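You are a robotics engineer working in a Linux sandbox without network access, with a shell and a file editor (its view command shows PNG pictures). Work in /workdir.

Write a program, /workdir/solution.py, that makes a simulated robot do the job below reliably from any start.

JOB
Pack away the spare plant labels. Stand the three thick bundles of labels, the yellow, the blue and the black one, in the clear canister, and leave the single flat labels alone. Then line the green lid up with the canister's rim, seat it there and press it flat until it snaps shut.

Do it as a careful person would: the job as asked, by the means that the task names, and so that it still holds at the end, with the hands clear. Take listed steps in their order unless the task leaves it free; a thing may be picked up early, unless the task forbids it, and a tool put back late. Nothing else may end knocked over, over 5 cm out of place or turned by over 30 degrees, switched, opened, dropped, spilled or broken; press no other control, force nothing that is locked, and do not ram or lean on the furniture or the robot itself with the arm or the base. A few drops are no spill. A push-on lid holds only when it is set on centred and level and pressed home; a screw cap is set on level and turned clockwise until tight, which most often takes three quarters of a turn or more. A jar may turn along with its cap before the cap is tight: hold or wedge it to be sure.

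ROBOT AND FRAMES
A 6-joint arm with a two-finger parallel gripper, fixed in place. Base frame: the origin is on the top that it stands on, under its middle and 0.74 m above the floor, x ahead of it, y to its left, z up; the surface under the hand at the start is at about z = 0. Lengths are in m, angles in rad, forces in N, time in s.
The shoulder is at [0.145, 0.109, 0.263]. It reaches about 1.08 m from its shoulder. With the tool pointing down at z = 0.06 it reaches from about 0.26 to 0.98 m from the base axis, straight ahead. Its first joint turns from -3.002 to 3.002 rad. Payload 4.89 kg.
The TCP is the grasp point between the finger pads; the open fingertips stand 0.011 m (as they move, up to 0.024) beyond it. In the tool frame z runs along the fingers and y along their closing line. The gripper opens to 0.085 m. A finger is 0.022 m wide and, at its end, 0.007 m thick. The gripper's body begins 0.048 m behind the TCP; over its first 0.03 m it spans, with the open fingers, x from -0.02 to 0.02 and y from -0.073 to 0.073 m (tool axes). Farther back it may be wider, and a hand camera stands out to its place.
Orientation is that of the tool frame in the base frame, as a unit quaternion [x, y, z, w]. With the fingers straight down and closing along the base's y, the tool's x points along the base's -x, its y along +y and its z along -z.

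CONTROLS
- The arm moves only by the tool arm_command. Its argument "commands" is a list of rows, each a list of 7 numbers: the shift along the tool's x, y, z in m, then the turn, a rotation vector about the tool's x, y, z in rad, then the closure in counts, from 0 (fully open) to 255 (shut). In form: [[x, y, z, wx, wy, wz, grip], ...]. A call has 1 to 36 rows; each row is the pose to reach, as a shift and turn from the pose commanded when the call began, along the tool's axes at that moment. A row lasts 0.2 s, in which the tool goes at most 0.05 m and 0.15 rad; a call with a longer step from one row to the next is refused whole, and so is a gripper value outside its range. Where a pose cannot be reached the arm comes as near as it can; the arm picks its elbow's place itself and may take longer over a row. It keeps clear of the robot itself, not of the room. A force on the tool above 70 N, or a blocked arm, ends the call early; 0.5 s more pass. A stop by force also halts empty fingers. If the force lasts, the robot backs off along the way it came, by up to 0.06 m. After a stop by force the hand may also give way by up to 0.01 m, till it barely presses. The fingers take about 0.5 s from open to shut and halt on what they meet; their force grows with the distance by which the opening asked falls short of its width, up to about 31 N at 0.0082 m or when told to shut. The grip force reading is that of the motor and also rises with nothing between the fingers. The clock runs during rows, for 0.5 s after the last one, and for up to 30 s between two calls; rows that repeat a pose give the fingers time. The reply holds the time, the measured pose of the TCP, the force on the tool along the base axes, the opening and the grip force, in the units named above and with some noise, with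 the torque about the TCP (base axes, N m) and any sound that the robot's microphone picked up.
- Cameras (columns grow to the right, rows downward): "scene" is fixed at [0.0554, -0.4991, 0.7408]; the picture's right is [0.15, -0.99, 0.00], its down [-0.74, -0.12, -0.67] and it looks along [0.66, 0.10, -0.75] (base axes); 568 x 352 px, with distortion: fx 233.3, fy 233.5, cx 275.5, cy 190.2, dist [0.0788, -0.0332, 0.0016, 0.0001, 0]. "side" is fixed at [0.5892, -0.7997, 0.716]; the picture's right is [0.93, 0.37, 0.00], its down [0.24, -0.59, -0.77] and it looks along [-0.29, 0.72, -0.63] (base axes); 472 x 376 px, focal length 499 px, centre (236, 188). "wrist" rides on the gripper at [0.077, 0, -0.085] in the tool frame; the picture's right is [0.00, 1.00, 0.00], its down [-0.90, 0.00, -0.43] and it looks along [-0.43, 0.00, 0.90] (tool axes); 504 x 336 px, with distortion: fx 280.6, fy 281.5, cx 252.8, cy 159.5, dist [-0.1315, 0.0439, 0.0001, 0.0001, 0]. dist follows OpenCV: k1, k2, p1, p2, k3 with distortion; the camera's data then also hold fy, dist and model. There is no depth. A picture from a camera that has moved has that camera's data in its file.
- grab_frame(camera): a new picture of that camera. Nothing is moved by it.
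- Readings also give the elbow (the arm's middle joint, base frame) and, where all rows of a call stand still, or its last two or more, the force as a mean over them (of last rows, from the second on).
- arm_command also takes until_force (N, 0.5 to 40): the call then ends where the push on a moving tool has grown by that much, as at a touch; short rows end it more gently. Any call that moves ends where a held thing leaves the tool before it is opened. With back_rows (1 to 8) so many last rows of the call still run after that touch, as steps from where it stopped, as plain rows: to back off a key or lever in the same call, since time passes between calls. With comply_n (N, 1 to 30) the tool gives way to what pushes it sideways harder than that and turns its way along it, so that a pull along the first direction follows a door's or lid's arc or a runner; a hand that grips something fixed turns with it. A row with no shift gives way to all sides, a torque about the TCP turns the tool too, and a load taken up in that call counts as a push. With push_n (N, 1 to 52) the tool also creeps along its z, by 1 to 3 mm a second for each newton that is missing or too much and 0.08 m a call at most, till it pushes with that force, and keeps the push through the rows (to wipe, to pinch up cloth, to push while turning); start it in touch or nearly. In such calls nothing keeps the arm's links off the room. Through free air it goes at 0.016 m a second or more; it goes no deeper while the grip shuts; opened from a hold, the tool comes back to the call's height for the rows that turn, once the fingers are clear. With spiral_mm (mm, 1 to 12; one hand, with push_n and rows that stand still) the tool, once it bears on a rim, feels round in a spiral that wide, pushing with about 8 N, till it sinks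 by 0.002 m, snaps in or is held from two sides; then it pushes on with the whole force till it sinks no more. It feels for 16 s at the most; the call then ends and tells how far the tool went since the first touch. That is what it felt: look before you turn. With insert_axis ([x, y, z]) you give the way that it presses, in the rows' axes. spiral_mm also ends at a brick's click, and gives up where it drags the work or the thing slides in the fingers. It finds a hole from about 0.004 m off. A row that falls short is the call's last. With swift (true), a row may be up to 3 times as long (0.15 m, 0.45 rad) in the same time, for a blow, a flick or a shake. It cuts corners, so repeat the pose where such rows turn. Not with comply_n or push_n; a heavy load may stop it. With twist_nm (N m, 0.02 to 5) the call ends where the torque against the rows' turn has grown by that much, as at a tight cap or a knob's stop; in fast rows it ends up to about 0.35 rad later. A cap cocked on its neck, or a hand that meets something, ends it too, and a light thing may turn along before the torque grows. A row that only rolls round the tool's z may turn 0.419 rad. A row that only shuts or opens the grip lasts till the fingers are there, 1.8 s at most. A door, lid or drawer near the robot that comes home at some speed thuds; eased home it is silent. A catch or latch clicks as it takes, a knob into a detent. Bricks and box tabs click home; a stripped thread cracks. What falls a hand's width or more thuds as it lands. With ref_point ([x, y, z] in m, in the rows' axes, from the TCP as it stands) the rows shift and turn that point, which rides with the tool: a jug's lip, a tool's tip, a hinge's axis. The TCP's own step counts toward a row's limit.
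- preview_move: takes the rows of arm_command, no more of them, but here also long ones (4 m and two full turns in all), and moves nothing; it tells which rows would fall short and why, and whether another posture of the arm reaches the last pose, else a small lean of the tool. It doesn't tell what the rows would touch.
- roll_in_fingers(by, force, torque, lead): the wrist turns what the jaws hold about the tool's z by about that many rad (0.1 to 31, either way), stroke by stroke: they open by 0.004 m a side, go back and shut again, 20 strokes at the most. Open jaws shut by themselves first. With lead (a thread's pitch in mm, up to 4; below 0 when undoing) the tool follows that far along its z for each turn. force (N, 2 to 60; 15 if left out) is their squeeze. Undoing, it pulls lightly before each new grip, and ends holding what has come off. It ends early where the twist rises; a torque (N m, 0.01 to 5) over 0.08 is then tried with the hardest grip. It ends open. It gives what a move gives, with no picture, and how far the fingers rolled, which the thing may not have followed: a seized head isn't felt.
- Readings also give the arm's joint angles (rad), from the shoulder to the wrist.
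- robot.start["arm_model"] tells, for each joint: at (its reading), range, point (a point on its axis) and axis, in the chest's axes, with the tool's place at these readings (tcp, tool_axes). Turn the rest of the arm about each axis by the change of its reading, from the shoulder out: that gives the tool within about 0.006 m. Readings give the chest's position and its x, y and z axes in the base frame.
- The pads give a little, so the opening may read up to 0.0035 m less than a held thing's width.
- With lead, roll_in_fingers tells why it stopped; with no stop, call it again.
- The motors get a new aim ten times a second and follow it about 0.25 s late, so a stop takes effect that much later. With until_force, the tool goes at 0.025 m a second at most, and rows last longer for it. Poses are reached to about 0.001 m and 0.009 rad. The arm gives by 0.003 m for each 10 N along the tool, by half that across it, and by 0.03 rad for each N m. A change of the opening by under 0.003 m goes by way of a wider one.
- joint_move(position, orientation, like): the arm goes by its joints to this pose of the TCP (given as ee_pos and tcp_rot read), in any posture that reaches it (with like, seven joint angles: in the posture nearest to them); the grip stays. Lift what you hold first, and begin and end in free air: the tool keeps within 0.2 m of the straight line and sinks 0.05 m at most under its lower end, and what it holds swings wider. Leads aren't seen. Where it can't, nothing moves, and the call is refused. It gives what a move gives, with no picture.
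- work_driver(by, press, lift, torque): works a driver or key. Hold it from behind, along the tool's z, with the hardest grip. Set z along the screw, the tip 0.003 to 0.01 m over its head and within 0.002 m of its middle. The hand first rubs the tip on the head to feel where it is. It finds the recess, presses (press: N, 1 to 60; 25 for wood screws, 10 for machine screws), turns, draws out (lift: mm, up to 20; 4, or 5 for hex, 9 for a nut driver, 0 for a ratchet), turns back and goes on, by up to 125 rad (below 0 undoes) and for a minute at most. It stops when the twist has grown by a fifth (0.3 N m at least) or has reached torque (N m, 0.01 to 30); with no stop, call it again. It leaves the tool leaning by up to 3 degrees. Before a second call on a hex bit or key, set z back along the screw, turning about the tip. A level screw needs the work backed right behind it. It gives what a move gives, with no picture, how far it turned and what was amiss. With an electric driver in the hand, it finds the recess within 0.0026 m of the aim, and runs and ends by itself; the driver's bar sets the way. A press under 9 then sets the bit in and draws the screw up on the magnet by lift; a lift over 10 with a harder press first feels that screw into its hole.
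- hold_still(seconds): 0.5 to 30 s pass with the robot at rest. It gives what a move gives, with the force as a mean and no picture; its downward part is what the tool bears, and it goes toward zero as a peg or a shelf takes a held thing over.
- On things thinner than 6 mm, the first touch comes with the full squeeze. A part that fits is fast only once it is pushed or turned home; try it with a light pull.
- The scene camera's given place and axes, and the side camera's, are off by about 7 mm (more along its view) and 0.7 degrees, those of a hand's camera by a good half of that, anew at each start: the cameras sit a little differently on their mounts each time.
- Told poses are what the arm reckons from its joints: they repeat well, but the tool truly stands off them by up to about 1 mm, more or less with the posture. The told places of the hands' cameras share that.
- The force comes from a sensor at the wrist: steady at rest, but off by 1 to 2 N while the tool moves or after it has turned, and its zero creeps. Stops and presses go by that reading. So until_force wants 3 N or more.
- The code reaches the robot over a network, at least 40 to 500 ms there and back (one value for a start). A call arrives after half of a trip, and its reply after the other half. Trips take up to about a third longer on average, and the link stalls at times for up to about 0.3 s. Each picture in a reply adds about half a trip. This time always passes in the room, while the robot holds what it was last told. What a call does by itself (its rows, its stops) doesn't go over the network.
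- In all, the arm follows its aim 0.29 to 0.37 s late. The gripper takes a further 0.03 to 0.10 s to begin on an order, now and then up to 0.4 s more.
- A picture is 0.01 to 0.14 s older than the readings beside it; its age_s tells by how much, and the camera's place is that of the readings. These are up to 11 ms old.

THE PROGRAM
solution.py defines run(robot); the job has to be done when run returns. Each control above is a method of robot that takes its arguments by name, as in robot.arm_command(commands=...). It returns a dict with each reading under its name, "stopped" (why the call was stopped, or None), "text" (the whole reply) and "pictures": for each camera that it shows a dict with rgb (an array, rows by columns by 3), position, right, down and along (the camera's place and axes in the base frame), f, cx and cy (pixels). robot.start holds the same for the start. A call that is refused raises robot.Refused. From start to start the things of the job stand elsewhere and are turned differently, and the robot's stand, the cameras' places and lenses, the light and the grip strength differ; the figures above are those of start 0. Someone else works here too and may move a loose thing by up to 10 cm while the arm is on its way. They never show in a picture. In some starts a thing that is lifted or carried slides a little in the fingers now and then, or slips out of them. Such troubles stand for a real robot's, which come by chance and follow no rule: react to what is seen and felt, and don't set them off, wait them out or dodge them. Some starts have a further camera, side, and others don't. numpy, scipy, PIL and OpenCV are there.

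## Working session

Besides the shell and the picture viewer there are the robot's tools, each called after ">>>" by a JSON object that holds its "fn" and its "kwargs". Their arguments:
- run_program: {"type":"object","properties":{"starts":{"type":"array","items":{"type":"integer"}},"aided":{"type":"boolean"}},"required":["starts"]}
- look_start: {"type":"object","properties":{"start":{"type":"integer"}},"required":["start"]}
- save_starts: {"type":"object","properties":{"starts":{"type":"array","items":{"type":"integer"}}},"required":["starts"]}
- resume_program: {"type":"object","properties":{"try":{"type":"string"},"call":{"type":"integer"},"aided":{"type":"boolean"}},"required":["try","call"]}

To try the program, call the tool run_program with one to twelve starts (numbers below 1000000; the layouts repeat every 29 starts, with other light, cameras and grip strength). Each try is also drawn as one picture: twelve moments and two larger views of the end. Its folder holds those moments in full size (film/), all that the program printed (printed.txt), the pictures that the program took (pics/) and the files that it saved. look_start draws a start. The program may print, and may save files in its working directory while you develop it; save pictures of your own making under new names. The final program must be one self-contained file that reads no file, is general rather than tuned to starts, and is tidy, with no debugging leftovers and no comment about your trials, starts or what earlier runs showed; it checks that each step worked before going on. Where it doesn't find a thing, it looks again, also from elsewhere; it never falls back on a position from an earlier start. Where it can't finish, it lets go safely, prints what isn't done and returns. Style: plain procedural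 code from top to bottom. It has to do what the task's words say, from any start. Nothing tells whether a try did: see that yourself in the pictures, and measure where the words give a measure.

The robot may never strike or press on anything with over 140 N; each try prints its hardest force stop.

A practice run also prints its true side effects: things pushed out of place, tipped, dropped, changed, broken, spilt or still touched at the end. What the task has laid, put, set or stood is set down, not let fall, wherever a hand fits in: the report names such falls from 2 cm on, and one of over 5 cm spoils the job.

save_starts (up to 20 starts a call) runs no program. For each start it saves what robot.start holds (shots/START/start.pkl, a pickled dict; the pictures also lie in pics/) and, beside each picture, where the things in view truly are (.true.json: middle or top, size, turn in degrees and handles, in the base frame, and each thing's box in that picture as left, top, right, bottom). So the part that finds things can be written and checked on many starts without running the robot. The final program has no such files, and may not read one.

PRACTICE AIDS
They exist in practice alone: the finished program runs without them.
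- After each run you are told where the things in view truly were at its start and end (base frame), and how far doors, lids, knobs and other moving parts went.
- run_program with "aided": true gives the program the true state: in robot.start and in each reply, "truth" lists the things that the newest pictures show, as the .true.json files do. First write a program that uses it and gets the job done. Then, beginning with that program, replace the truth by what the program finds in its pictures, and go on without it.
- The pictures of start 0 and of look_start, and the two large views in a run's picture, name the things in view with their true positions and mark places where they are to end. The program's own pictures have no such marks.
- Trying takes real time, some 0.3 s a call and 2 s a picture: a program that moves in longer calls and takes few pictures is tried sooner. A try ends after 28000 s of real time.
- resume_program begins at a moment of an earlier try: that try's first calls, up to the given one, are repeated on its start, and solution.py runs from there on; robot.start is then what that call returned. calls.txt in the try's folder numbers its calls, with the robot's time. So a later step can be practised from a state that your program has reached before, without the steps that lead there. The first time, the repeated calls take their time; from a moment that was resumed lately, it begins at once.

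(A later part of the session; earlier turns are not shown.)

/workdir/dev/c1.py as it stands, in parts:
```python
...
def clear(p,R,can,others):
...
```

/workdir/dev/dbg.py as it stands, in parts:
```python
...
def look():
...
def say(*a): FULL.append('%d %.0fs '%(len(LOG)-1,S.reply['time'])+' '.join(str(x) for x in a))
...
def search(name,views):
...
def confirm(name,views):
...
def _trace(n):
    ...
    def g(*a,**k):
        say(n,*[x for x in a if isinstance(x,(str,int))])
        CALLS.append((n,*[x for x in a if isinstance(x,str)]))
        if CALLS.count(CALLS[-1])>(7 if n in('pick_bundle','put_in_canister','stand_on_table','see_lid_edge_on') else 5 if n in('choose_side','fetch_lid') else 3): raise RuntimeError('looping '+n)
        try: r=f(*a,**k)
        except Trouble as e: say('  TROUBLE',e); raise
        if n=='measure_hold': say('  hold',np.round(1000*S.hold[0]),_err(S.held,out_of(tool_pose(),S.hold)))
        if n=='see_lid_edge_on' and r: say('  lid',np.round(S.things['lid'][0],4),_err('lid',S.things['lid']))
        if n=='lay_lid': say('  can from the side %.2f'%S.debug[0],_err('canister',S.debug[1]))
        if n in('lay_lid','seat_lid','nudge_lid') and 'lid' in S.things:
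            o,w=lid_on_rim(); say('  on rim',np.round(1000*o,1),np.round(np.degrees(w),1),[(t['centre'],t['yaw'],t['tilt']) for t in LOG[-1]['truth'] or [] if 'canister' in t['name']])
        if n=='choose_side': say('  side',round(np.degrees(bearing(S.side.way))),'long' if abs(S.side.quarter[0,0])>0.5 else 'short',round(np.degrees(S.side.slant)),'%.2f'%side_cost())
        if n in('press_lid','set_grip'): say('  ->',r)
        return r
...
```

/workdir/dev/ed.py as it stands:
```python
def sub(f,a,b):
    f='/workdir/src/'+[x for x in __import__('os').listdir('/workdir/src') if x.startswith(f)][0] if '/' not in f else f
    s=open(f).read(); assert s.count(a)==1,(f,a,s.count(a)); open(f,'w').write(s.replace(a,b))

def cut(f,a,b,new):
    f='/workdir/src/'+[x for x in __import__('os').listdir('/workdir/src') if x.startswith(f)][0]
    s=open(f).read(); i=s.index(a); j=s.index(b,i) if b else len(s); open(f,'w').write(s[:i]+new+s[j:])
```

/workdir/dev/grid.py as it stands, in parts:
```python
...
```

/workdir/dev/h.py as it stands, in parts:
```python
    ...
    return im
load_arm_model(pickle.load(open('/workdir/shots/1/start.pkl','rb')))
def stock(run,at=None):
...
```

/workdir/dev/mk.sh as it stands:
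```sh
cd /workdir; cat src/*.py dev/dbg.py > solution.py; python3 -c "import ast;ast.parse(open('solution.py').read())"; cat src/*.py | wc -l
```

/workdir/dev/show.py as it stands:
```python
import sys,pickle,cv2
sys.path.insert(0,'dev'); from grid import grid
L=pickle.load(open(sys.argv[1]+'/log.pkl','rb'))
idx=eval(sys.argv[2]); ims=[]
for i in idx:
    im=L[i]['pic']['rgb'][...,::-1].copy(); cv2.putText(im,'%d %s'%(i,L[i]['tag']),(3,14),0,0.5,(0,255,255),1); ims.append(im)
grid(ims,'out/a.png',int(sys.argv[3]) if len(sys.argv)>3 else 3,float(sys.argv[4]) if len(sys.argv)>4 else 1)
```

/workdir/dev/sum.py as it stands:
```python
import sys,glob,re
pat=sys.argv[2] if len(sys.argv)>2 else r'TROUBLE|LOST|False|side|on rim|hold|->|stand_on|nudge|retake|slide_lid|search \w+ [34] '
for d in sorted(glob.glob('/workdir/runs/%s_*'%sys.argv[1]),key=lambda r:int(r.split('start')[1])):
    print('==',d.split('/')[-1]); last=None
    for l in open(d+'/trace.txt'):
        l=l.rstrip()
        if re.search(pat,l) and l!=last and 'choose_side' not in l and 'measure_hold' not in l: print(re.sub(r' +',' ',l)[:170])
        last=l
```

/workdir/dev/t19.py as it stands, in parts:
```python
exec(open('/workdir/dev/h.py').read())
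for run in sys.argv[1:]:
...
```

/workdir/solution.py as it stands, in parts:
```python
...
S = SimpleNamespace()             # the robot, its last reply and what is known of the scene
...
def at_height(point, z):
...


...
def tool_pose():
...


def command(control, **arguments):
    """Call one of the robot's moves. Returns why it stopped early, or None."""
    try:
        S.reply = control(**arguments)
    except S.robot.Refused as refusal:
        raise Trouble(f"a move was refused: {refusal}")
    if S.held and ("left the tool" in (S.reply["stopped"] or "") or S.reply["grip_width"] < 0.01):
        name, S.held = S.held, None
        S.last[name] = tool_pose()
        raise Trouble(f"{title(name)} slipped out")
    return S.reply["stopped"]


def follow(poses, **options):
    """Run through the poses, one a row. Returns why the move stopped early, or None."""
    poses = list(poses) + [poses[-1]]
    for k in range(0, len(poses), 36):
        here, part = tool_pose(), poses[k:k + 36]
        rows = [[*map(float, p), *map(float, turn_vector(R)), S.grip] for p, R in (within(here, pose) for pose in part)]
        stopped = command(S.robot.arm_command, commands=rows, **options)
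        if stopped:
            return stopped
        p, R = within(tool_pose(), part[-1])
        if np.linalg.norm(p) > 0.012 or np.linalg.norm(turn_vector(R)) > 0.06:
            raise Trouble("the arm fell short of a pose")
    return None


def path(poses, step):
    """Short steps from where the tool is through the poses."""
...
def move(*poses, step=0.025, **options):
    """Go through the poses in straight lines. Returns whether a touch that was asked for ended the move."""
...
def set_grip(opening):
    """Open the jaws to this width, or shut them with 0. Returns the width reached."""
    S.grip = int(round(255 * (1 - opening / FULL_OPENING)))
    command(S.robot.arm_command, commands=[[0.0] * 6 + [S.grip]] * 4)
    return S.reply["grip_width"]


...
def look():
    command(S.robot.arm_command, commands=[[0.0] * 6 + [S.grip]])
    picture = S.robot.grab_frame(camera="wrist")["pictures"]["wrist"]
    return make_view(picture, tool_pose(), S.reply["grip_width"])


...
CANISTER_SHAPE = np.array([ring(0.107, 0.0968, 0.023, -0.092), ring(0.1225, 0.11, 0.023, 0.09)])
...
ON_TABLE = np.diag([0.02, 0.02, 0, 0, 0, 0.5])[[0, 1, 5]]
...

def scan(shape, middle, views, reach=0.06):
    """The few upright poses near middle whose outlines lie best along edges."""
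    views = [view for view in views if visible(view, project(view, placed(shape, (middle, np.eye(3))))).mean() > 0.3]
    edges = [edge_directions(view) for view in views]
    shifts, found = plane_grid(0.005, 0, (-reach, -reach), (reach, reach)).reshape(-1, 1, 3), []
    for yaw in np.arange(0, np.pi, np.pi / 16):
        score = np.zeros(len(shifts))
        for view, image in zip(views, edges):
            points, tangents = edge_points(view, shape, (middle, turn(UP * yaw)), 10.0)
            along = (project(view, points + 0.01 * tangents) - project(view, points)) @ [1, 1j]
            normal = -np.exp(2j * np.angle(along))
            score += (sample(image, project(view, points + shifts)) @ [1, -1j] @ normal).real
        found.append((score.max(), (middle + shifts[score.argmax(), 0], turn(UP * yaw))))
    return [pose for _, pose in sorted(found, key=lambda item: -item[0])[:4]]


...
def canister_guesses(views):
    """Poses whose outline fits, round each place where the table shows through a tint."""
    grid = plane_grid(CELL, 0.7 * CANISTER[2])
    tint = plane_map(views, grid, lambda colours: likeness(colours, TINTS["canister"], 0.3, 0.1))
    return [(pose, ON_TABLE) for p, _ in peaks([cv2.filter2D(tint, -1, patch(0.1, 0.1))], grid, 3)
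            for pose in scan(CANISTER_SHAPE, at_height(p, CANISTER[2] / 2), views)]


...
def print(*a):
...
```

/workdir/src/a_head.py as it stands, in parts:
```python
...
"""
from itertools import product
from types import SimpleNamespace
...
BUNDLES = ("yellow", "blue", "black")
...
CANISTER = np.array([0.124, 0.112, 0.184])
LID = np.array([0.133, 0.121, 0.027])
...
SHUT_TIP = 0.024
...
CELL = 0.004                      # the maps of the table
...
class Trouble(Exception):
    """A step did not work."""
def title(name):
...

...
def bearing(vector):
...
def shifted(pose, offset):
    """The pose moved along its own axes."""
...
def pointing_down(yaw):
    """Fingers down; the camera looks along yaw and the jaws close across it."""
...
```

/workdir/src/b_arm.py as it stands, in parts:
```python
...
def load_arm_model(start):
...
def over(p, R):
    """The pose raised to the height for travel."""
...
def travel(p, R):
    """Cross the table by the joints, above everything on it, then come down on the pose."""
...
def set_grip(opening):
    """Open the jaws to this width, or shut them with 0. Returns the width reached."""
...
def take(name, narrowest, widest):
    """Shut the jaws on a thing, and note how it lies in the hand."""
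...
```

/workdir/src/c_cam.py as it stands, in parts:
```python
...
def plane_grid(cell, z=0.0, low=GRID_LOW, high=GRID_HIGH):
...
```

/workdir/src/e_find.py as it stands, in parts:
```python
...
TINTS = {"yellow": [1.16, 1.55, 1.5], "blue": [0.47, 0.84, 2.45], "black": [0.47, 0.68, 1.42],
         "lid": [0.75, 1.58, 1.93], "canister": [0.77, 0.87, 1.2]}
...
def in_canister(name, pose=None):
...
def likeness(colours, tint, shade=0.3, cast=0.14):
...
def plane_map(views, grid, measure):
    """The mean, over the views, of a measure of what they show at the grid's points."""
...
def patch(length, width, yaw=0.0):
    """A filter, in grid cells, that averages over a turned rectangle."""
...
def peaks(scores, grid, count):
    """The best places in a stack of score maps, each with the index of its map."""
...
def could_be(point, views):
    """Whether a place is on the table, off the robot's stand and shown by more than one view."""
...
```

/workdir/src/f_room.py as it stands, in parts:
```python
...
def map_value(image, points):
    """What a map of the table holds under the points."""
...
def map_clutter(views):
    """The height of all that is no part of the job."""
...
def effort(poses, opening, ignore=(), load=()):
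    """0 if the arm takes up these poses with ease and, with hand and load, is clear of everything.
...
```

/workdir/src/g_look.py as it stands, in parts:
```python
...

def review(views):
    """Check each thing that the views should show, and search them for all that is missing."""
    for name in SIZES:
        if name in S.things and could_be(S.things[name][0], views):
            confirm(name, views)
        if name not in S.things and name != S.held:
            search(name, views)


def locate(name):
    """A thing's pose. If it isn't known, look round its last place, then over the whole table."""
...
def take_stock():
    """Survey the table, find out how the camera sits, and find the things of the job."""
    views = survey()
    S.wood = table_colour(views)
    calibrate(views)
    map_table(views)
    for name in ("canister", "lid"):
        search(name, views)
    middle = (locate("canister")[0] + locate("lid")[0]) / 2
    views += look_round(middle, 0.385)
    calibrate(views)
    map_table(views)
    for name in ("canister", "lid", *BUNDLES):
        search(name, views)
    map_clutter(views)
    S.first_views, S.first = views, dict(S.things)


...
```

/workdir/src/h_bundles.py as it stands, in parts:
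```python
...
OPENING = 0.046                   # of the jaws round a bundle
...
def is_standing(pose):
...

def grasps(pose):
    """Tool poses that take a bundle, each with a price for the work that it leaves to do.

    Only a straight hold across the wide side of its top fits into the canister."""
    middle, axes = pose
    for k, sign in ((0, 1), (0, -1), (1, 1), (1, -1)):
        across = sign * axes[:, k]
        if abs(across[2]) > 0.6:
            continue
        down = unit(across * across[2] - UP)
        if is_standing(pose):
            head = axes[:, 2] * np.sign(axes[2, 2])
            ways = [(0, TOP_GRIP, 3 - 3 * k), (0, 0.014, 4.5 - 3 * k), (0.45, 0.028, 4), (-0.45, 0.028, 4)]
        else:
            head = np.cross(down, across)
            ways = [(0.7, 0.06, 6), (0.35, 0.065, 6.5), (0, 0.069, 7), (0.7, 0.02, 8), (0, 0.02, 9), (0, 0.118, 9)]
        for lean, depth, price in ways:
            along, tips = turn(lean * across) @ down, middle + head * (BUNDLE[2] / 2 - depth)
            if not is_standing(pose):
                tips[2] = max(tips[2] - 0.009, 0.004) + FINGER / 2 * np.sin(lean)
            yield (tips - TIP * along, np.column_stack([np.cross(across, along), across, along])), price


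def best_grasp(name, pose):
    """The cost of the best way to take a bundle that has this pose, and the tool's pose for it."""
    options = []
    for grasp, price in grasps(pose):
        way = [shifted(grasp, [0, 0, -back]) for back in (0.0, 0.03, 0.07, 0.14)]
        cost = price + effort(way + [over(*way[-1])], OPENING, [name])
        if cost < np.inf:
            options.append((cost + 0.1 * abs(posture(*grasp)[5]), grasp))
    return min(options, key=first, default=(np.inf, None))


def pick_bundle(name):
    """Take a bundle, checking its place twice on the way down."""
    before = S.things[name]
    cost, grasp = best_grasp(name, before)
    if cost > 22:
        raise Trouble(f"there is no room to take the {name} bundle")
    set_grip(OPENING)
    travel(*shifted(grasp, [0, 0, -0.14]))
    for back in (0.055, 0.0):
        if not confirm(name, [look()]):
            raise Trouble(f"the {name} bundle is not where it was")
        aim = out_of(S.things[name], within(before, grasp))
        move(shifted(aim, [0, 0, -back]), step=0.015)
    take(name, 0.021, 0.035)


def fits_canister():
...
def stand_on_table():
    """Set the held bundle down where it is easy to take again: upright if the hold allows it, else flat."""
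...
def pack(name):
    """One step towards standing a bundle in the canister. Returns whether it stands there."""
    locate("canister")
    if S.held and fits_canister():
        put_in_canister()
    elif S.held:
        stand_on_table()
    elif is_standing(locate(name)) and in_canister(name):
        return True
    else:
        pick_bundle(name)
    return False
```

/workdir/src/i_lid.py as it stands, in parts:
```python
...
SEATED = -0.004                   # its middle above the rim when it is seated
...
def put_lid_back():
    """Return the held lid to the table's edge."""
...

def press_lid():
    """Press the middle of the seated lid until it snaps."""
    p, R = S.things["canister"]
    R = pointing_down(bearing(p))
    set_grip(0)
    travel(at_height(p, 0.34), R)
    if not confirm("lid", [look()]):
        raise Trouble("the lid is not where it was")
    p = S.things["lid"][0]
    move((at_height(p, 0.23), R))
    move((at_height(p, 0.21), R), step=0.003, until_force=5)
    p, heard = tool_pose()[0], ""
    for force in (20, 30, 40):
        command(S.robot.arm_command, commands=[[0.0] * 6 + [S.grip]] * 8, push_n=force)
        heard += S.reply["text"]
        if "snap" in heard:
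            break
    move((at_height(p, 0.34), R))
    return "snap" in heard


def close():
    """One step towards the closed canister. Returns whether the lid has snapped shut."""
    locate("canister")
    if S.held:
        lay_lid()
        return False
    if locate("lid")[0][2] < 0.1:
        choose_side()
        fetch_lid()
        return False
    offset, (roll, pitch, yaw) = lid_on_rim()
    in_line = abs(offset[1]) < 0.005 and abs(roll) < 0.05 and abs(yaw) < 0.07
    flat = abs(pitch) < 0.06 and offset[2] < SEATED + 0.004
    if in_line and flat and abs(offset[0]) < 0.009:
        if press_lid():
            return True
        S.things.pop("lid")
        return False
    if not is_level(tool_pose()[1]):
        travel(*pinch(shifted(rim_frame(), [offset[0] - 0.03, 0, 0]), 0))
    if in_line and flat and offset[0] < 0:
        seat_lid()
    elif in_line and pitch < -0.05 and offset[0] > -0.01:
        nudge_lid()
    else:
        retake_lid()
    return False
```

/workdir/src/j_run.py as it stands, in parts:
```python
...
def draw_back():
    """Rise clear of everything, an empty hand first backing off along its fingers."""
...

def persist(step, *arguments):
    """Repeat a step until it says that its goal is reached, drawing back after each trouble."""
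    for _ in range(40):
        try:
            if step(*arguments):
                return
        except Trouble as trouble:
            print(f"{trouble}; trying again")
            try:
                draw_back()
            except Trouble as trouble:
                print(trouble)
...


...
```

```bash
cd /workdir; python3 dev/sum.py 043
```

```text
== 043_start3
28 213s side 45 short 0 0.00
28 213s slide_lid
30 241s side 45 short 0 0.00
32 268s hold [-1. 1. 69.] e[1 0 1] y-0.4 t0/1
33 281s can from the side 0.52 e[6 1 0] y1.7 t0/0
33 281s on rim [-19.7 -1.5 -4.1] [-0.2 -0.7 -1.1] [([0.408, -0.471, 0.092], -44.0, 0), ([0.391, -0.487, 0.178], -44.0, 0)]
34 301s on rim [ 5.2 -1.8 -0.8] [-0.3 -2.3 -0.6] [([0.409, -0.47, 0.092], -45.0, 0), ([0.409, -0.47, 0.18], -45.0, 0)]
35 318s -> True
== 043_start6
16 101s search canister 17 False 0.28/0.24
22 185s stand_on_table
25 224s search blue 3 True 0.87/0.40 [ 0.259 -0.343 0.069] e[1 0 0] y-0.1 t0/0
33 325s side -83 long 15 0.52
33 325s slide_lid
35 361s side -83 long 15 0.52
37 400s hold [-13. 0. 74.] e[0 3 3] y-0.6 t0/3
38 416s can from the side 0.53 e[ 3 -6 0] y-1.4 t0/0
38 416s on rim [-22.5 -0.3 -5.1] [ 0.2 -0. 0.5] [([0.642, -0.402, 0.092], 97.0, 0), ([0.64, -0.385, 0.178], -83.0, 0)]
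39 441s on rim [ 0.8 0.2 -3.7] [0.2 0.1 0.1] [([0.643, -0.408, 0.092], 97.0, 0), ([0.643, -0.408, 0.18], -84.0, 0)]
40 469s -> True
== 043_start9
18 120s TROUBLE the yellow bundle slipped out
21 137s search yellow 3 False 0.31/0.27
37 202s confirm yellow 0.55 e[ 0 0 -2] y-86.1 t89/90 LOST
37 202s TROUBLE the yellow bundle is not where it was
40 225s search yellow 3 True 0.79/0.40 [ 0.425 -0.444 0.012] e[ 0 1 -1] y82.4 t89/90
42 242s stand_on_table
42 251s TROUBLE the yellow bundle slipped out
45 271s search yellow 3 True 0.86/0.37 [ 0.421 -0.522 0.016] e[0 0 0] y-0.3 t89/90
47 288s stand_on_table
50 328s search yellow 3 True 0.81/0.31 [ 0.292 -0.237 0.069]
52 350s TROUBLE the yellow bundle slipped out
55 366s search yellow 3 True 0.79/0.30 [ 0.291 -0.239 0.069] e[0 0 0] y0.3 t0/180
67 505s side -67 short -30 3.36
67 505s slide_lid
69 538s side -67 short -30 3.36
71 573s hold [24. -3. 69.] e[ 0 -1 0] y-0.7 t2/3
72 587s can from the side 0.61 e[-5 -6 0] y-3.2 t0/0
72 587s on rim [-21.5 1.3 -5.6] [ 0.5 -0.2 -1.3] [([0.244, -0.499, 0.092], 25.0, 0), ([0.236, -0.478, 0.178], -155.0, 0)]
73 609s on rim [ 1.5 2.5 -4. ] [0.3 0.3 0.5] [([0.246, -0.501, 0.092], 23.0, 0), ([0.246, -0.501, 0.18], -157.0, 0)]
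74 633s -> True
== 043_start14
18 108s stand_on_table
21 138s search yellow 3 True 0.79/0.20 [ 0.647 -0.296 0.069] e[-2 0 0] y-0.5 t0/0
33 260s side -124 long 30 1.07
33 260s slide_lid
35 287s side -124 long 30 1.07
37 319s hold [-28. -1. 77.] e[-1 -6 -2] y-0.6 t1/1
38 332s can from the side 0.45 e[ 0 -8 0] y-0.7 t0/0
38 332s on rim [-26.8 -1.6 -5.9] [0. 1. 0.1] [([0.366, -0.546, 0.092], -123.0, 0), ([0.379, -0.526, 0.178], -124.0, 0)]
39 353s on rim [ 2.3 -1.1 -4.4] [ 0.1 0.7 -0. ] [([0.363, -0.55, 0.092], -123.0, 0), ([0.362, -0.55, 0.18], -124.0, 0)]
40 380s TROUBLE the arm fell short of a pose
41 399s TROUBLE the arm fell short of a pose
42 418s TROUBLE the arm fell short of a pose
```

```bash
cd /workdir; head -12 runs/043_start6/trace.txt; tail -22 runs/043_start14/trace.txt | cut -c1-150; tail -12 runs/043_start14/calls.txt | cut -c1-250
```

```text
-1 0s take_stock
13 65s   search canister 14 True 0.58/0.19 [ 0.644 -0.403  0.092] e[1 0 0] y-0.9 t0/0
13 65s   search lid 14 True 0.60/0.12 [0.449 0.191 0.014] 
16 101s   search canister 17 False 0.28/0.24  
16 101s   search lid 17 True 0.57/0.11 [0.45  0.19  0.014] e[ 0  0 -1] y0.3 t0/0
16 101s   search yellow 17 True 0.83/0.30 [0.664 0.021 0.069] e[0 1 0] y-0.7 t0/0
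16 101s   search blue 17 True 0.83/0.48 [ 0.297 -0.254  0.011] e[ 0  1 -2] y-59.2 t89/90
16 101s   search black 17 True 0.84/0.54 [ 0.505 -0.193  0.069] e[0 1 0] y1.7 t0/0
16 101s pick_bundle yellow
17 126s   confirm yellow 0.83 e[-1  2  0] y1.0 t0/0 
18 131s   confirm yellow 0.76 e[-1  1  0] y0.7 t0/0 
18 136s put_in_canister
42 405s   confirm lid 0.64 e[-2  1  0] y-0.3 t0/0 
42 418s   TROUBLE the arm fell short of a pose
42 418s PRINT the arm fell short of a pose; trying again
42 419s press_lid
42 419s Traceback (most recent call last):
  File "solution.py", line 1415, in run
    try: _run(robot)
         ~~~~^^^^^^^
  File "solution.py", line 1357, in run
    persist(close)
    ~~~~~~~^^^^^^^
  File "solution.py", line 1339, in persist
    if step(*arguments):
       ~~~~^^^^^^^^^^^^
  File "solution.py", line 1311, in close
    if press_lid():
       ~~~~~~~~~^^
  File "solution.py", line 1394, in g
    if CALLS.count(CALLS[-1])>(7 if n in('pick_bundle','put_in_canister','stand_on_table','see_lid_edge_on') else 5 if n in('choose_side','fetch_lid')
                                                                                                                                                      
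RuntimeError: looping press_lid

227 401.7 s arm_command
228 402.6 s joint_move
229 403.9 s arm_command
230 404.8 s arm_command
231 404.9 s grab_frame
232 406.8 s arm_command
233 408.9 s arm_command
234 411.2 s arm_command
235 413.5 s arm_command
236 415.8 s arm_command
237 417.6 s arm_command
238 419.1 s arm_command
```

```bash
cd /workdir; grep -n "joint_move\|grab" runs/043_start14/calls.txt | tail -8; cat > dev/x1.py <<'E'


def run(robot):
    S.robot, S.reply, S.grip, S.held = robot, robot.start, 255, None
    p,R=tool_pose(); print(p)
    p=np.array([0.3625,-0.550,0.23])
    move((p,R)); move((at_height(p, 0.21), R), step=0.003, until_force=5)
    print(S.reply['text'][:400])
    for force in (20,30,40,46,52):
        command(S.robot.arm_command, commands=[[0.0] * 6 + [S.grip]] * 8, push_n=force)
        print(force,S.reply['ee_pos'],S.reply['wrist_force'],S.reply['wrist_torque'],'snap' in S.reply['text'])
        if 'snap' in S.reply['text']: break
    follow(path([(at_height(p,0.3),R)],0.02)[:-1]+[(at_height(p,0.3),R)]) if False else command(S.robot.arm_command, commands=[[0,0,-0.03,0,0,0,S.grip]]*3)
    print(S.reply['ee_pos'])
E
cat src/*.py dev/x1.py > solution.py; sed -n 198,215p runs/043_start14/calls.txt
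```

```text
202:202 360.4 s joint_move
203:203 363.0 s joint_move
204:204 364.8 s joint_move
207:207 367.1 s grab_frame
216:216 383.6 s joint_move
219:219 385.9 s grab_frame
228:228 402.6 s joint_move
231:231 404.9 s grab_frame
198 352.7 s grab_frame
199 354.5 s arm_command
200 356.8 s arm_command
201 358.6 s joint_move
202 360.4 s joint_move
203 363.0 s joint_move
204 364.8 s joint_move
205 366.1 s arm_command
206 367.0 s arm_command
207 367.1 s grab_frame
208 369.0 s arm_command
209 371.0 s arm_command
210 373.3 s arm_command
211 375.6 s arm_command
212 377.9 s arm_command
213 379.8 s arm_command
214 381.2 s arm_command
215 382.8 s arm_command
```

>>> {"fn": "resume_program", "kwargs": {"try": "runs/043_start14", "call": 207, "aided": true}}

```text
start 14: the program ran to its end; ended at 384 s after 8 calls; force stops 0; side effects: none; picture: runs/044_start14/film.png
truly, at the start (base frame, m): bundle of plant labels middle [0.683, -0.294, 0.069], turned 90.0 degrees; label canister middle [0.369, -0.547, 0.092], turned -126.0 degrees; bundle of plant labels middle [0.197, -0.501, 0.069], turned 167.0 degrees; bundle of plant labels middle [0.291, -0.236, 0.069], turned 175.0 degrees; canister lid middle [0.523, -0.113, 0.014], turned 135.0 degrees; plant label middle [0.383, -0.264, 0.001], turned 138.0 degrees
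truly, at the end (base frame, m): bundle of plant labels middle [0.387, -0.567, 0.073], turned 147.0 degrees; label canister middle [0.363, -0.551, 0.092], turned -123.0 degrees; bundle of plant labels middle [0.337, -0.537, 0.073], turned 147.0 degrees; bundle of plant labels middle [0.362, -0.551, 0.073], turned 147.0 degrees; canister lid middle [0.362, -0.551, 0.18], turned -124.0 degrees; garden marker middle [0.416, -0.638, 0.009], turned 131.0 degrees; marker cap middle [0.457, -0.603, 0.01], turned 131.0 degrees; wooden dibber middle [0.49, -0.443, 0.007], turned -141.0 degrees; plant label middle [0.322, -0.343, 0.001], turned 133.0 degrees; seed packet middle [0.37, -0.786, 0.02], turned 140.0 degrees; plant label middle [0.342, -0.317, 0.001], turned 140.0 degrees; plant label middle [0.363, -0.291, 0.001], turned 133.0 degrees; seed packet middle [0.354, -0.834, 0.005], turned 141.0 degrees; seed packet middle [0.311, -0.829, 0.003], turned 79.0 degrees; plant label middle [0.383, -0.264, 0.001], turned 138.0 degrees; sponge middle [0.668, -0.442, 0.016]
truly, parts that move: plant mister trigger turns from 0 (shut) to 20 (open) degrees: -0 at the start, -0 to -0 on the way, -0 at the end
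[ 0.3667 -0.5474  0.3395]
time: 371.1
ee_pos: [0.3628, -0.5507, 0.2173]
tcp_rot: [0.474, 0.88, -0.002, -0.004]
wrist_force: [-0.2, -0.5, 0.5]
wrist_torque: [0.03, -0.03, 0.0]
grip_width: 0.0
gripper_force: 32.1
joint angles: [-1.279, 0.419, 0.0, 1.662, 2.079, 1.578, -0.293]
elbow: [0.116, -0.164, 0.6509]
joints allow a turn about the tool's z of: [3.316, -2.618]
chest position: [-0.0001, 0.0, 0.2629]
chest axes: [[1.0, 0.0
20 [0.3626, -0.5508, 0.2171] [0.0, 1.8, 19.0] [0.12, -0.01, -0.01] False
30 [0.3627, -0.5511, 0.217] [-0.5, 3.7, 29.8] [0.23, 0.06, 0.0] False
40 [0.3627, -0.5517, 0.217] [-1.5, 6.7, 40.8] [0.29, 0.09, 0.0] False
46 [0.3629, -0.552, 0.2169] [-2.4, 5.4, 46.8] [0.32, 0.15, -0.01] False
52 [0.363, -0.5523, 0.2167] [-2.3, 6.6, 53.1] [0.36, 0.19, 0.0] False
[0.3625, -0.5498, 0.2219]
```

```bash
cd /workdir; for r in 036_start1 037_start2 039_start0 039_start4 043_start3 043_start6 043_start9; do echo $r $(tac runs/$r/calls.txt | awk '/grab/{exit} {n++} END{print n-3" pushes"}'); done; ls runs/044_start14/ runs/044_start14/film; python3 dev/show.py runs/043_start14 "[38,39,40,42]" 2 1.3
```

```text
036_start1 1 pushes
037_start2 1 pushes
039_start0 1 pushes
039_start4 1 pushes
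043_start3 1 pushes
043_start6 1 pushes
043_start9 1 pushes
runs/044_start14/:
calls.txt
film
film.png
pics
printed.txt
solution.py

runs/044_start14/film:
00_0s.png
01_18s.png
02_42s.png
03_63s.png
04_94s.png
05_120s.png
06_143s.png
07_183s.png
08_224s.png
09_269s.png
10_332s.png
11_384s.png
```

View /workdir/out/a.png

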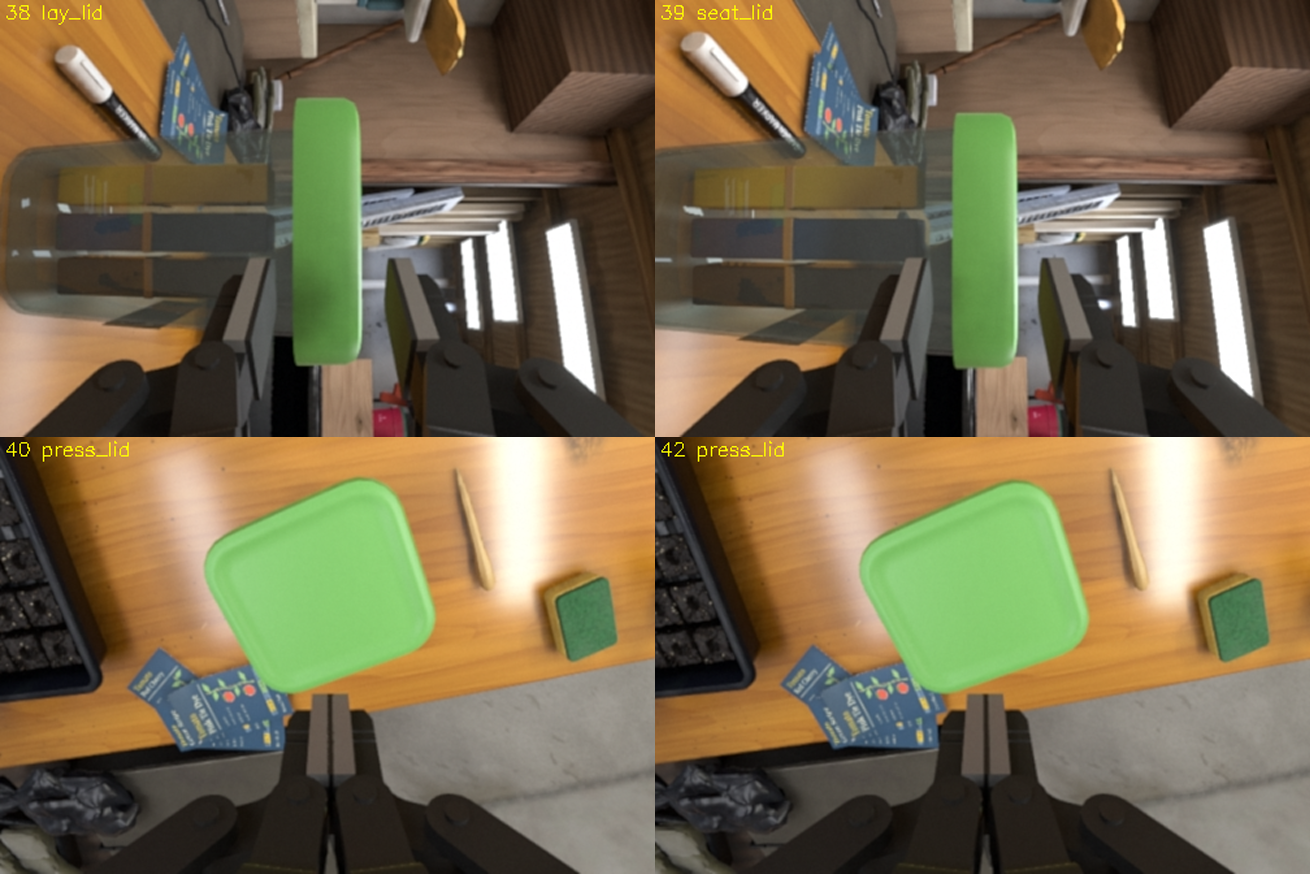

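```bash
cd /workdir; cat > dev/x1.py <<'E'


def run(robot):
    S.robot, S.reply, S.grip, S.held = robot, robot.start, 255, None
    p,R=tool_pose()
    T=robot.grab_frame(camera='wrist')['truth']; t=[t for t in T if 'lid' in t['name']][0]; print(t)
    def rep(tag):
        print(tag,S.reply['ee_pos'],S.reply['wrist_force'],[l for l in S.reply['text'].split('\n') if 'heard' in l or 'stop' in l])
    p=at_height(t['centre'],0.23)
    move((p,R)); rep('down'); move((at_height(p, 0.21), R), step=0.003, until_force=5); rep('touch')
    for force in (5,10,15,20,30):
        command(S.robot.arm_command, commands=[[0.0] * 6 + [S.grip]] * 8, push_n=force); rep(force)
    command(S.robot.arm_command, commands=[[0,0,-0.04,0,0,0,S.grip],[0,0,-0.08,0,0,0,S.grip],[0,0,-0.12,0,0,0,S.grip]])
    T=robot.grab_frame(camera='wrist')['truth']; print([t for t in T if 'canister' in t['name']])
E
cat src/*.py dev/x1.py > solution.py; grep -n grab runs/043_start3/calls.txt | tail -1
```

```text
181:181 310.6 s grab_frame
```

>>> {"fn": "resume_program", "kwargs": {"try": "runs/043_start14", "call": 207, "aided": true}}

```text
start 14: the program ran to its end; ended at 384 s after 10 calls; force stops 0; side effects: none; picture: runs/045_start14/film.png
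truly, at the start (base frame, m): bundle of plant labels middle [0.683, -0.294, 0.069], turned 90.0 degrees; label canister middle [0.369, -0.547, 0.092], turned -126.0 degrees; bundle of plant labels middle [0.197, -0.501, 0.069], turned 167.0 degrees; bundle of plant labels middle [0.291, -0.236, 0.069], turned 175.0 degrees; canister lid middle [0.523, -0.113, 0.014], turned 135.0 degrees; plant label middle [0.383, -0.264, 0.001], turned 138.0 degrees
truly, at the end (base frame, m): bundle of plant labels middle [0.387, -0.567, 0.073], turned 147.0 degrees; label canister middle [0.363, -0.55, 0.092], turned -123.0 degrees; bundle of plant labels middle [0.337, -0.537, 0.073], turned 147.0 degrees; bundle of plant labels middle [0.362, -0.55, 0.073], turned 147.0 degrees; canister lid middle [0.363, -0.551, 0.18], turned -124.0 degrees; garden marker middle [0.416, -0.638, 0.009], turned 131.0 degrees; marker cap middle [0.457, -0.603, 0.01], turned 131.0 degrees; wooden dibber middle [0.49, -0.443, 0.007], turned -141.0 degrees; plant label middle [0.322, -0.343, 0.001], turned 133.0 degrees; seed packet middle [0.37, -0.786, 0.02], turned 140.0 degrees; plant label middle [0.342, -0.317, 0.001], turned 140.0 degrees; plant label middle [0.363, -0.291, 0.001], turned 133.0 degrees; seed packet middle [0.354, -0.834, 0.005], turned 141.0 degrees; seed packet middle [0.39, -0.829, 0.001], turned 123.0 degrees; seed packet middle [0.311, -0.829, 0.003], turned 79.0 degrees; plant label middle [0.383, -0.264, 0.001], turned 138.0 degrees
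{'name': 'canister lid', 'centre': [0.362, -0.55, 0.18], 'size': [0.133, 0.121, 0.027], 'yaw': -124.0, 'tilt': 0, 'foot_top_z': [0.166, 0.193]}
down [0.3622, -0.5506, 0.2297] [0.9, -0.3, -1.6] []
touch [0.3623, -0.5506, 0.2175] [0.0, 0.0, 0.6] ['heard: snap', "stopped in row 7: the force on the tool changed by as much as was asked; the commanded pose now lies on the row's line, as far along as the tool got"]
5 [0.3624, -0.5505, 0.2174] [-1.0, -1.2, 4.1] []
10 [0.3626, -0.5506, 0.2174] [-1.3, -0.1, 8.4] []
15 [0.3624, -0.5506, 0.2174] [0.3, 0.6, 14.6] []
20 [0.3625, -0.5508, 0.2173] [0.2, 1.7, 18.8] []
30 [0.3626, -0.5511, 0.2172] [-0.3, 4.7, 32.1] []
[{'name': 'label canister', 'centre': [0.363, -0.55, 0.092], 'size': [0.124, 0.112, 0.184], 'yaw': -123.0, 'tilt': 0, 'foot_top_z': [0.0, 0.184]}, {'name': 'canister lid', 'centre': [0.363, -0.551, 0.18], 'size': [0.133, 0.121, 0.027], 'yaw': -124.0, 'tilt': 0, 'foot_top_z': [0.166, 0.193]}]
```

>>> {"fn": "resume_program", "kwargs": {"try": "runs/043_start3", "call": 181, "aided": true}}

```text
start 3: the program ran to its end; ended at 327 s after 10 calls; force stops 0; side effects: none; picture: runs/046_start3/film.png
truly, at the start (base frame, m): bundle of plant labels middle [0.644, -0.342, 0.069], turned -36.0 degrees; label canister middle [0.408, -0.472, 0.092], turned -46.0 degrees; bundle of plant labels middle [0.274, -0.338, 0.069], turned 59.0 degrees; bundle of plant labels middle [0.537, -0.24, 0.069], turned 16.0 degrees; canister lid middle [0.594, -0.042, 0.014], turned 135.0 degrees
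truly, at the end (base frame, m): bundle of plant labels middle [0.431, -0.448, 0.073], turned -135.0 degrees; label canister middle [0.409, -0.47, 0.092], turned -45.0 degrees; bundle of plant labels middle [0.39, -0.49, 0.073], turned 46.0 degrees; bundle of plant labels middle [0.41, -0.469, 0.073], turned 45.0 degrees; canister lid middle [0.409, -0.47, 0.18], turned -45.0 degrees; garden marker middle [0.487, -0.567, 0.009], turned 131.0 degrees; marker cap middle [0.528, -0.532, 0.01], turned 131.0 degrees; wooden dibber middle [0.56, -0.373, 0.007], turned -141.0 degrees; plant label middle [0.392, -0.272, 0.001], turned 133.0 degrees; plant label middle [0.413, -0.246, 0.001], turned 140.0 degrees; seed packet middle [0.441, -0.715, 0.02], turned 140.0 degrees; plant label middle [0.433, -0.22, 0.001], turned 133.0 degrees; plant label middle [0.454, -0.194, 0.001], turned 138.0 degrees; seed packet middle [0.424, -0.764, 0.005], turned 141.0 degrees; seed packet middle [0.382, -0.758, 0.003], turned 79.0 degrees; seed packet middle [0.461, -0.758, 0.001], turned 123.0 degrees
truly, parts that move: plant mister trigger turns from 0 (shut) to 20 (open) degrees: -0 at the start, -0 to -0 on the way, -0 at the end
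{'name': 'canister lid', 'centre': [0.409, -0.47, 0.18], 'size': [0.133, 0.121, 0.027], 'yaw': -45.0, 'tilt': 0, 'foot_top_z': [0.166, 0.193]}
down [0.4092, -0.4701, 0.2293] [-3.3, 2.0, 1.6] []
touch [0.4089, -0.4698, 0.2174] [0.2, -0.2, 0.5] ['heard: snap', "stopped in row 7: the force on the tool changed by as much as was asked; the commanded pose now lies on the row's line, as far along as the tool got"]
5 [0.409, -0.4699, 0.2173] [-0.2, 1.1, 4.7] []
10 [0.4091, -0.4701, 0.2173] [-1.1, 2.8, 11.7] []
15 [0.4091, -0.4701, 0.2172] [0.1, 1.0, 15.6] []
20 [0.4091, -0.4702, 0.2172] [-0.6, 1.6, 18.2] []
30 [0.4094, -0.4707, 0.2169] [-1.6, 4.2, 29.4] []
[{'name': 'label canister', 'centre': [0.409, -0.47, 0.092], 'size': [0.124, 0.112, 0.184], 'yaw': -45.0, 'tilt': 0, 'foot_top_z': [0.0, 0.184]}, {'name': 'canister lid', 'centre': [0.409, -0.47, 0.18], 'size': [0.133, 0.121, 0.027], 'yaw': -45.0, 'tilt': 0, 'foot_top_z': [0.166, 0.193]}]
```

```bash
cd /workdir; cat > dev/t20.py <<'E'
exec(open('/workdir/dev/h.py').read())
for run in sys.argv[1:]:
    L,V=stock(run); V=V[:17]; true=S.things['canister']
    for views in (V[:14],V):
        grid = plane_grid(CELL, 0.7 * CANISTER[2])
        tint = plane_map(views, grid, lambda colours: likeness(colours, TINTS["canister"], 0.3, 0.1))
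        sc=cv2.filter2D(tint, -1, patch(0.1, 0.1))
        P=peaks([sc], grid, 8)
        print(run[5:],len(views),[(round(np.linalg.norm((p-true[0])[:2]),3),round(float(map_value(sc,p[None])[0]),3),bool(could_be(p,views))) for p,_ in P[:6]])
E
python3 dev/t20.py runs/043_start{6,3,9,14}
```

```text
043_start6 14 [(np.float64(0.069), 0.301, True), (np.float64(0.337), 0.24, True), (np.float64(0.821), 0.233, False), (np.float64(0.497), 0.213, True), (np.float64(0.151), 0.175, True), (np.float64(0.721), 0.174, True)]
043_start6 17 [(np.float64(0.087), 0.278, True), (np.float64(0.821), 0.233, False), (np.float64(0.172), 0.206, True), (np.float64(0.342), 0.195, True), (np.float64(0.494), 0.188, True), (np.float64(0.721), 0.174, True)]
043_start3 14 [(np.float64(0.02), 0.47, True), (np.float64(0.642), 0.306, True), (np.float64(0.166), 0.218, True), (np.float64(0.34), 0.177, True), (np.float64(0.374), 0.139, True), (np.float64(0.265), 0.127, True)]
043_start3 17 [(np.float64(0.021), 0.448, True), (np.float64(0.642), 0.306, True), (np.float64(0.163), 0.195, True), (np.float64(0.337), 0.177, True), (np.float64(0.375), 0.132, True), (np.float64(0.173), 0.119, True)]
043_start9 14 [(np.float64(0.02), 0.359, True), (np.float64(0.51), 0.255, True), (np.float64(0.307), 0.195, True), (np.float64(0.452), 0.149, False), (np.float64(0.47), 0.134, True), (np.float64(0.345), 0.106, True)]
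043_start9 17 [(np.float64(0.02), 0.359, True), (np.float64(0.51), 0.255, True), (np.float64(0.31), 0.164, True), (np.float64(0.452), 0.149, False), (np.float64(0.464), 0.132, True), (np.float64(0.345), 0.106, True)]
043_start14 14 [(np.float64(0.006), 0.492, True), (np.float64(0.707), 0.203, False), (np.float64(0.642), 0.195, True), (np.float64(0.233), 0.186, True), (np.float64(0.493), 0.161, True), (np.float64(0.667), 0.135, False)]
043_start14 17 [(np.float64(0.008), 0.476, True), (np.float64(0.707), 0.203, False), (np.float64(0.642), 0.195, True), (np.float64(0.258), 0.174, True), (np.float64(0.493), 0.161, True), (np.float64(0.667), 0.135, False)]
```

```bash
cd /workdir; python3 - <<'E'
exec(open('dev/ed.py').read())
sub('d_','def scan(shape, middle, views, reach=0.06):','def scan(shape, middle, views, reach):')
sub('e_','''    return [(pose, ON_TABLE) for p, _ in peaks([cv2.filter2D(tint, -1, patch(0.1, 0.1))], grid, 3)
            for pose in scan(CANISTER_SHAPE, at_height(p, CANISTER[2] / 2), views)]''',
'''    return [(pose, ON_TABLE) for p, _ in peaks([cv2.filter2D(tint, -1, patch(0.1, 0.1)) * S.table], grid, 3)
            for pose in scan(CANISTER_SHAPE, at_height(p, CANISTER[2] / 2), views, 0.1)]''')
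sub('b_','''    if S.held and ("left the tool"''','''    S.snapped |= "snap" in str(S.reply.get("heard"))
    if S.held and ("left the tool"''')
sub('b_','''def follow(poses, **options):''','''def dwell(rows, **options):
    """Stay at the commanded pose for so many rows."""
    command(S.robot.arm_command, commands=[[0.0] * 6 + [S.grip]] * rows, **options)


def follow(poses, **options):''')
sub('b_','''    command(S.robot.arm_command, commands=[[0.0] * 6 + [S.grip]] * 4)
''','''    dwell(4)
''')
sub('c_','''    command(S.robot.arm_command, commands=[[0.0] * 6 + [S.grip]])
''','''    dwell(1)
''')
E
cat > dev/x1.py <<'E'


def run(robot):
    S.robot, S.reply, S.grip, S.held, S.snapped = robot, robot.start, 255, None, False
    p,R=tool_pose()
    p=np.array([0.409,-0.47,0.23])
    move((p,R)); move((at_height(p, 0.21), R), step=0.003, until_force=5); print({k:v for k,v in S.reply.items() if k not in('text','truth','pictures')}, S.snapped)
E
cat src/*.py dev/x1.py > solution.py
```

```text
(no output)
```

>>> {"fn": "resume_program", "kwargs": {"try": "runs/043_start3", "call": 181, "aided": true}}

```text
start 3: the program ran to its end; ended at 314 s after 2 calls; force stops 0; side effects: canister/cap is still touched; picture: runs/047_start3/film.png
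truly, at the start (base frame, m): bundle of plant labels middle [0.644, -0.342, 0.069], turned -36.0 degrees; label canister middle [0.408, -0.472, 0.092], turned -46.0 degrees; bundle of plant labels middle [0.274, -0.338, 0.069], turned 59.0 degrees; bundle of plant labels middle [0.537, -0.24, 0.069], turned 16.0 degrees; canister lid middle [0.594, -0.042, 0.014], turned 135.0 degrees
truly, at the end (base frame, m): bundle of plant labels middle [0.43, -0.448, 0.073], turned -135.0 degrees; label canister middle [0.409, -0.47, 0.092], turned -45.0 degrees; bundle of plant labels middle [0.39, -0.489, 0.073], turned 46.0 degrees; bundle of plant labels middle [0.409, -0.468, 0.073], turned 45.0 degrees; canister lid middle [0.409, -0.47, 0.18], turned -45.0 degrees; garden marker middle [0.487, -0.567, 0.009], turned 131.0 degrees; marker cap middle [0.528, -0.532, 0.01], turned 131.0 degrees; wooden dibber middle [0.56, -0.373, 0.007], turned -141.0 degrees; plant label middle [0.392, -0.272, 0.001], turned 133.0 degrees; plant label middle [0.413, -0.246, 0.001], turned 140.0 degrees; seed packet middle [0.441, -0.715, 0.02], turned 140.0 degrees; plant label middle [0.433, -0.22, 0.001], turned 133.0 degrees; plant label middle [0.454, -0.194, 0.001], turned 138.0 degrees; seed packet middle [0.424, -0.764, 0.005], turned 141.0 degrees; seed packet middle [0.382, -0.758, 0.003], turned 79.0 degrees; seed packet middle [0.461, -0.758, 0.001], turned 123.0 degrees
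{'stopped': "stopped in row 7: the force on the tool changed by as much as was asked; the commanded pose now lies on the row's line, as far along as the tool got", 'time': 314.4, 'ee_pos': [0.4093, -0.4698, 0.2172], 'tcp_rot': [0.415, 0.91, -0.001, 0.0], 'wrist_force': [0.2, 0.0, 1.0], 'wrist_torque': [0.0, 0.01, -0.01], 'grip_width': 0.0, 'gripper_force': 20.0, 'joint angles': [-1.161, 0.326, 0.0, 1.798, 2.126, 1.573, -0.305], 'elbow': [0.121, -0.1229, 0.6649], "joints allow a turn about the tool's z of": [3.316, -2.618], 'chest position': [0.0001, 0.0001, 0.2629], 'chest axes': [[1.0, 0.0, 0.0], [0.0, 1.0, 0.0], [0.0, 0.0, 1.0]], 'heard': 'snap', 'stopped in row 7': "the force on the tool changed by as much as was asked; the commanded pose now lies on the row's line, as far along as the tool got"} True
```

```bash
cd /workdir; python3 - <<'E'
exec(open('dev/ed.py').read())
cut('i_','def press_lid():','def close():','''def press_lid():
    """Press the middle of the lid, unless it stands too high to be seated."""
    p, R = S.things["canister"]
    R = pointing_down(bearing(p))
    set_grip(0)
    travel(at_height(p, 0.34), R)
    if not confirm("lid", [look()]):
        raise Trouble("the lid is not where it was")
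    p, top = S.things["lid"][0], CANISTER[2] + SEATED + LID[2] / 2 + SHUT_TIP
    move((at_height(p, top + 0.02), R))
    move((at_height(p, top - 0.008), R), step=0.003, until_force=5)
    if abs(tool_pose()[0][2] - top) < 0.004:
        for force in (20, 28, 35):
            dwell(8, push_n=force)
            if S.snapped:
                break
        dwell(3, push_n=3)
    move((at_height(p, 0.34), R))


''')
sub('i_','''    if in_line and flat and abs(offset[0]) < 0.009:
        if press_lid():
            return True
        S.things.pop("lid")
        return False
''','''    if S.snapped or in_line and flat and abs(offset[0]) < 0.009:
        press_lid()
        if S.snapped:
            return True
        S.things.pop("lid")
        return False
''')
sub('g_','''    for name in ("canister", "lid", *BUNDLES):
        search(name, views)
    map_clutter(views)
    S.first_views, S.first = views, dict(S.things)
''','''    review(views)
    map_clutter(views)
    S.first_views, S.first = views, dict(S.things)
    return True
''')
sub('g_','''    """Survey the table, find out how the camera sits, and find the things of the job."""''','''    """Survey the table, find out how the camera sits, and find the things of the job. Returns True."""''')
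cut('j_','def persist(step','', '''def let_go():
    """Set down what the hand holds, and draw back."""
    if S.held == "lid":
        put_lid_back()
    elif S.held:
        stand_on_table()
    draw_back()


def attempt(step, *arguments):
    """What a step returns, or None if it runs into trouble."""
    try:
        return step(*arguments)
    except Trouble as trouble:
        print(trouble)
        S.troubles[str(trouble)] += 1
        return None


def persist(step, *arguments):
    """Repeat a step until it reaches its goal, or the same trouble keeps coming back. Returns which."""
    S.troubles.clear()
    for _ in range(40):
        result = attempt(step, *arguments)
        if result:
            return True
        if result is None:
            attempt(draw_back)
        if any(count > (9 if "slipped" in trouble else 3) for trouble, count in S.troubles.items()):
            break
    attempt(let_go)
    return False


def run(robot):
    S.robot, S.reply, S.grip, S.held, S.snapped = robot, robot.start, 0, None, False
    S.mount, S.things, S.last, S.first, S.troubles, S.tried = np.zeros(6), {}, {}, {}, Counter(), []
    load_arm_model(robot.start)
    missing = list(BUNDLES)
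    for _ in range(3 if persist(take_stock) else 0):
        for name in missing:
            persist(pack, name)
        missing = [name for name in BUNDLES if not is_packed(name)]
    for name in missing:
        print(f"Not done: {title(name)} does not stand in the canister.")
    if missing or not persist(close):
        print("Not done: the lid is not snapped shut.")
    else:
        print("Done: the three bundles stand in the canister, and its lid has snapped shut.")
''')
sub('a_','from itertools import product','from collections import Counter\nfrom itertools import product')
sub('h_','''def grasps(pose):''','''def is_packed(name):
    return in_canister(name) and is_standing(S.things[name])


def grasps(pose):''')
sub('h_','''    elif is_standing(locate(name)) and in_canister(name):
        return True
    else:
        pick_bundle(name)
    return False''','''    elif locate(name) and not is_packed(name):
        pick_bundle(name)
    return bool(is_packed(name))''')
sub('h_','''        cost = price + effort(way + [over(*way[-1])], OPENING, [name])
''','''        cost = price + effort(way + [over(*way[-1])], OPENING, [name])
        cost += sum(2 for p, R in S.tried if np.linalg.norm(p - grasp[0]) < 0.006 and np.trace(R.T @ grasp[1]) > 2.9)
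''')
sub('h_','''    """The cost of the best way to take a bundle that has this pose, and the tool's pose for it."""''',
'''    """The cost of the best way to take a bundle that has this pose, and the tool's pose for it.

    A way that was tried in vain costs more."""''')
sub('h_','''    set_grip(OPENING)
    travel(*shifted(grasp, [0, 0, -0.14]))''','''    S.tried.append(grasp)
    set_grip(OPENING)
    travel(*shifted(grasp, [0, 0, -0.14]))''')
sub('h_','''    take(name, 0.021, 0.035)
''','''    take(name, 0.021, 0.035)
    S.tried.clear()
''')
sub('/workdir/dev/h.py',"load_arm_model(pickle","S.tried=[]; S.last={}; S.first={}; S.snapped=False\nload_arm_model(pickle")
sub('/workdir/dev/dbg.py',"if n in('press_lid','set_grip'): say('  ->',r)","if n=='press_lid': say('  ->',S.snapped)")
E
sh dev/mk.sh
```

```text
1397
```

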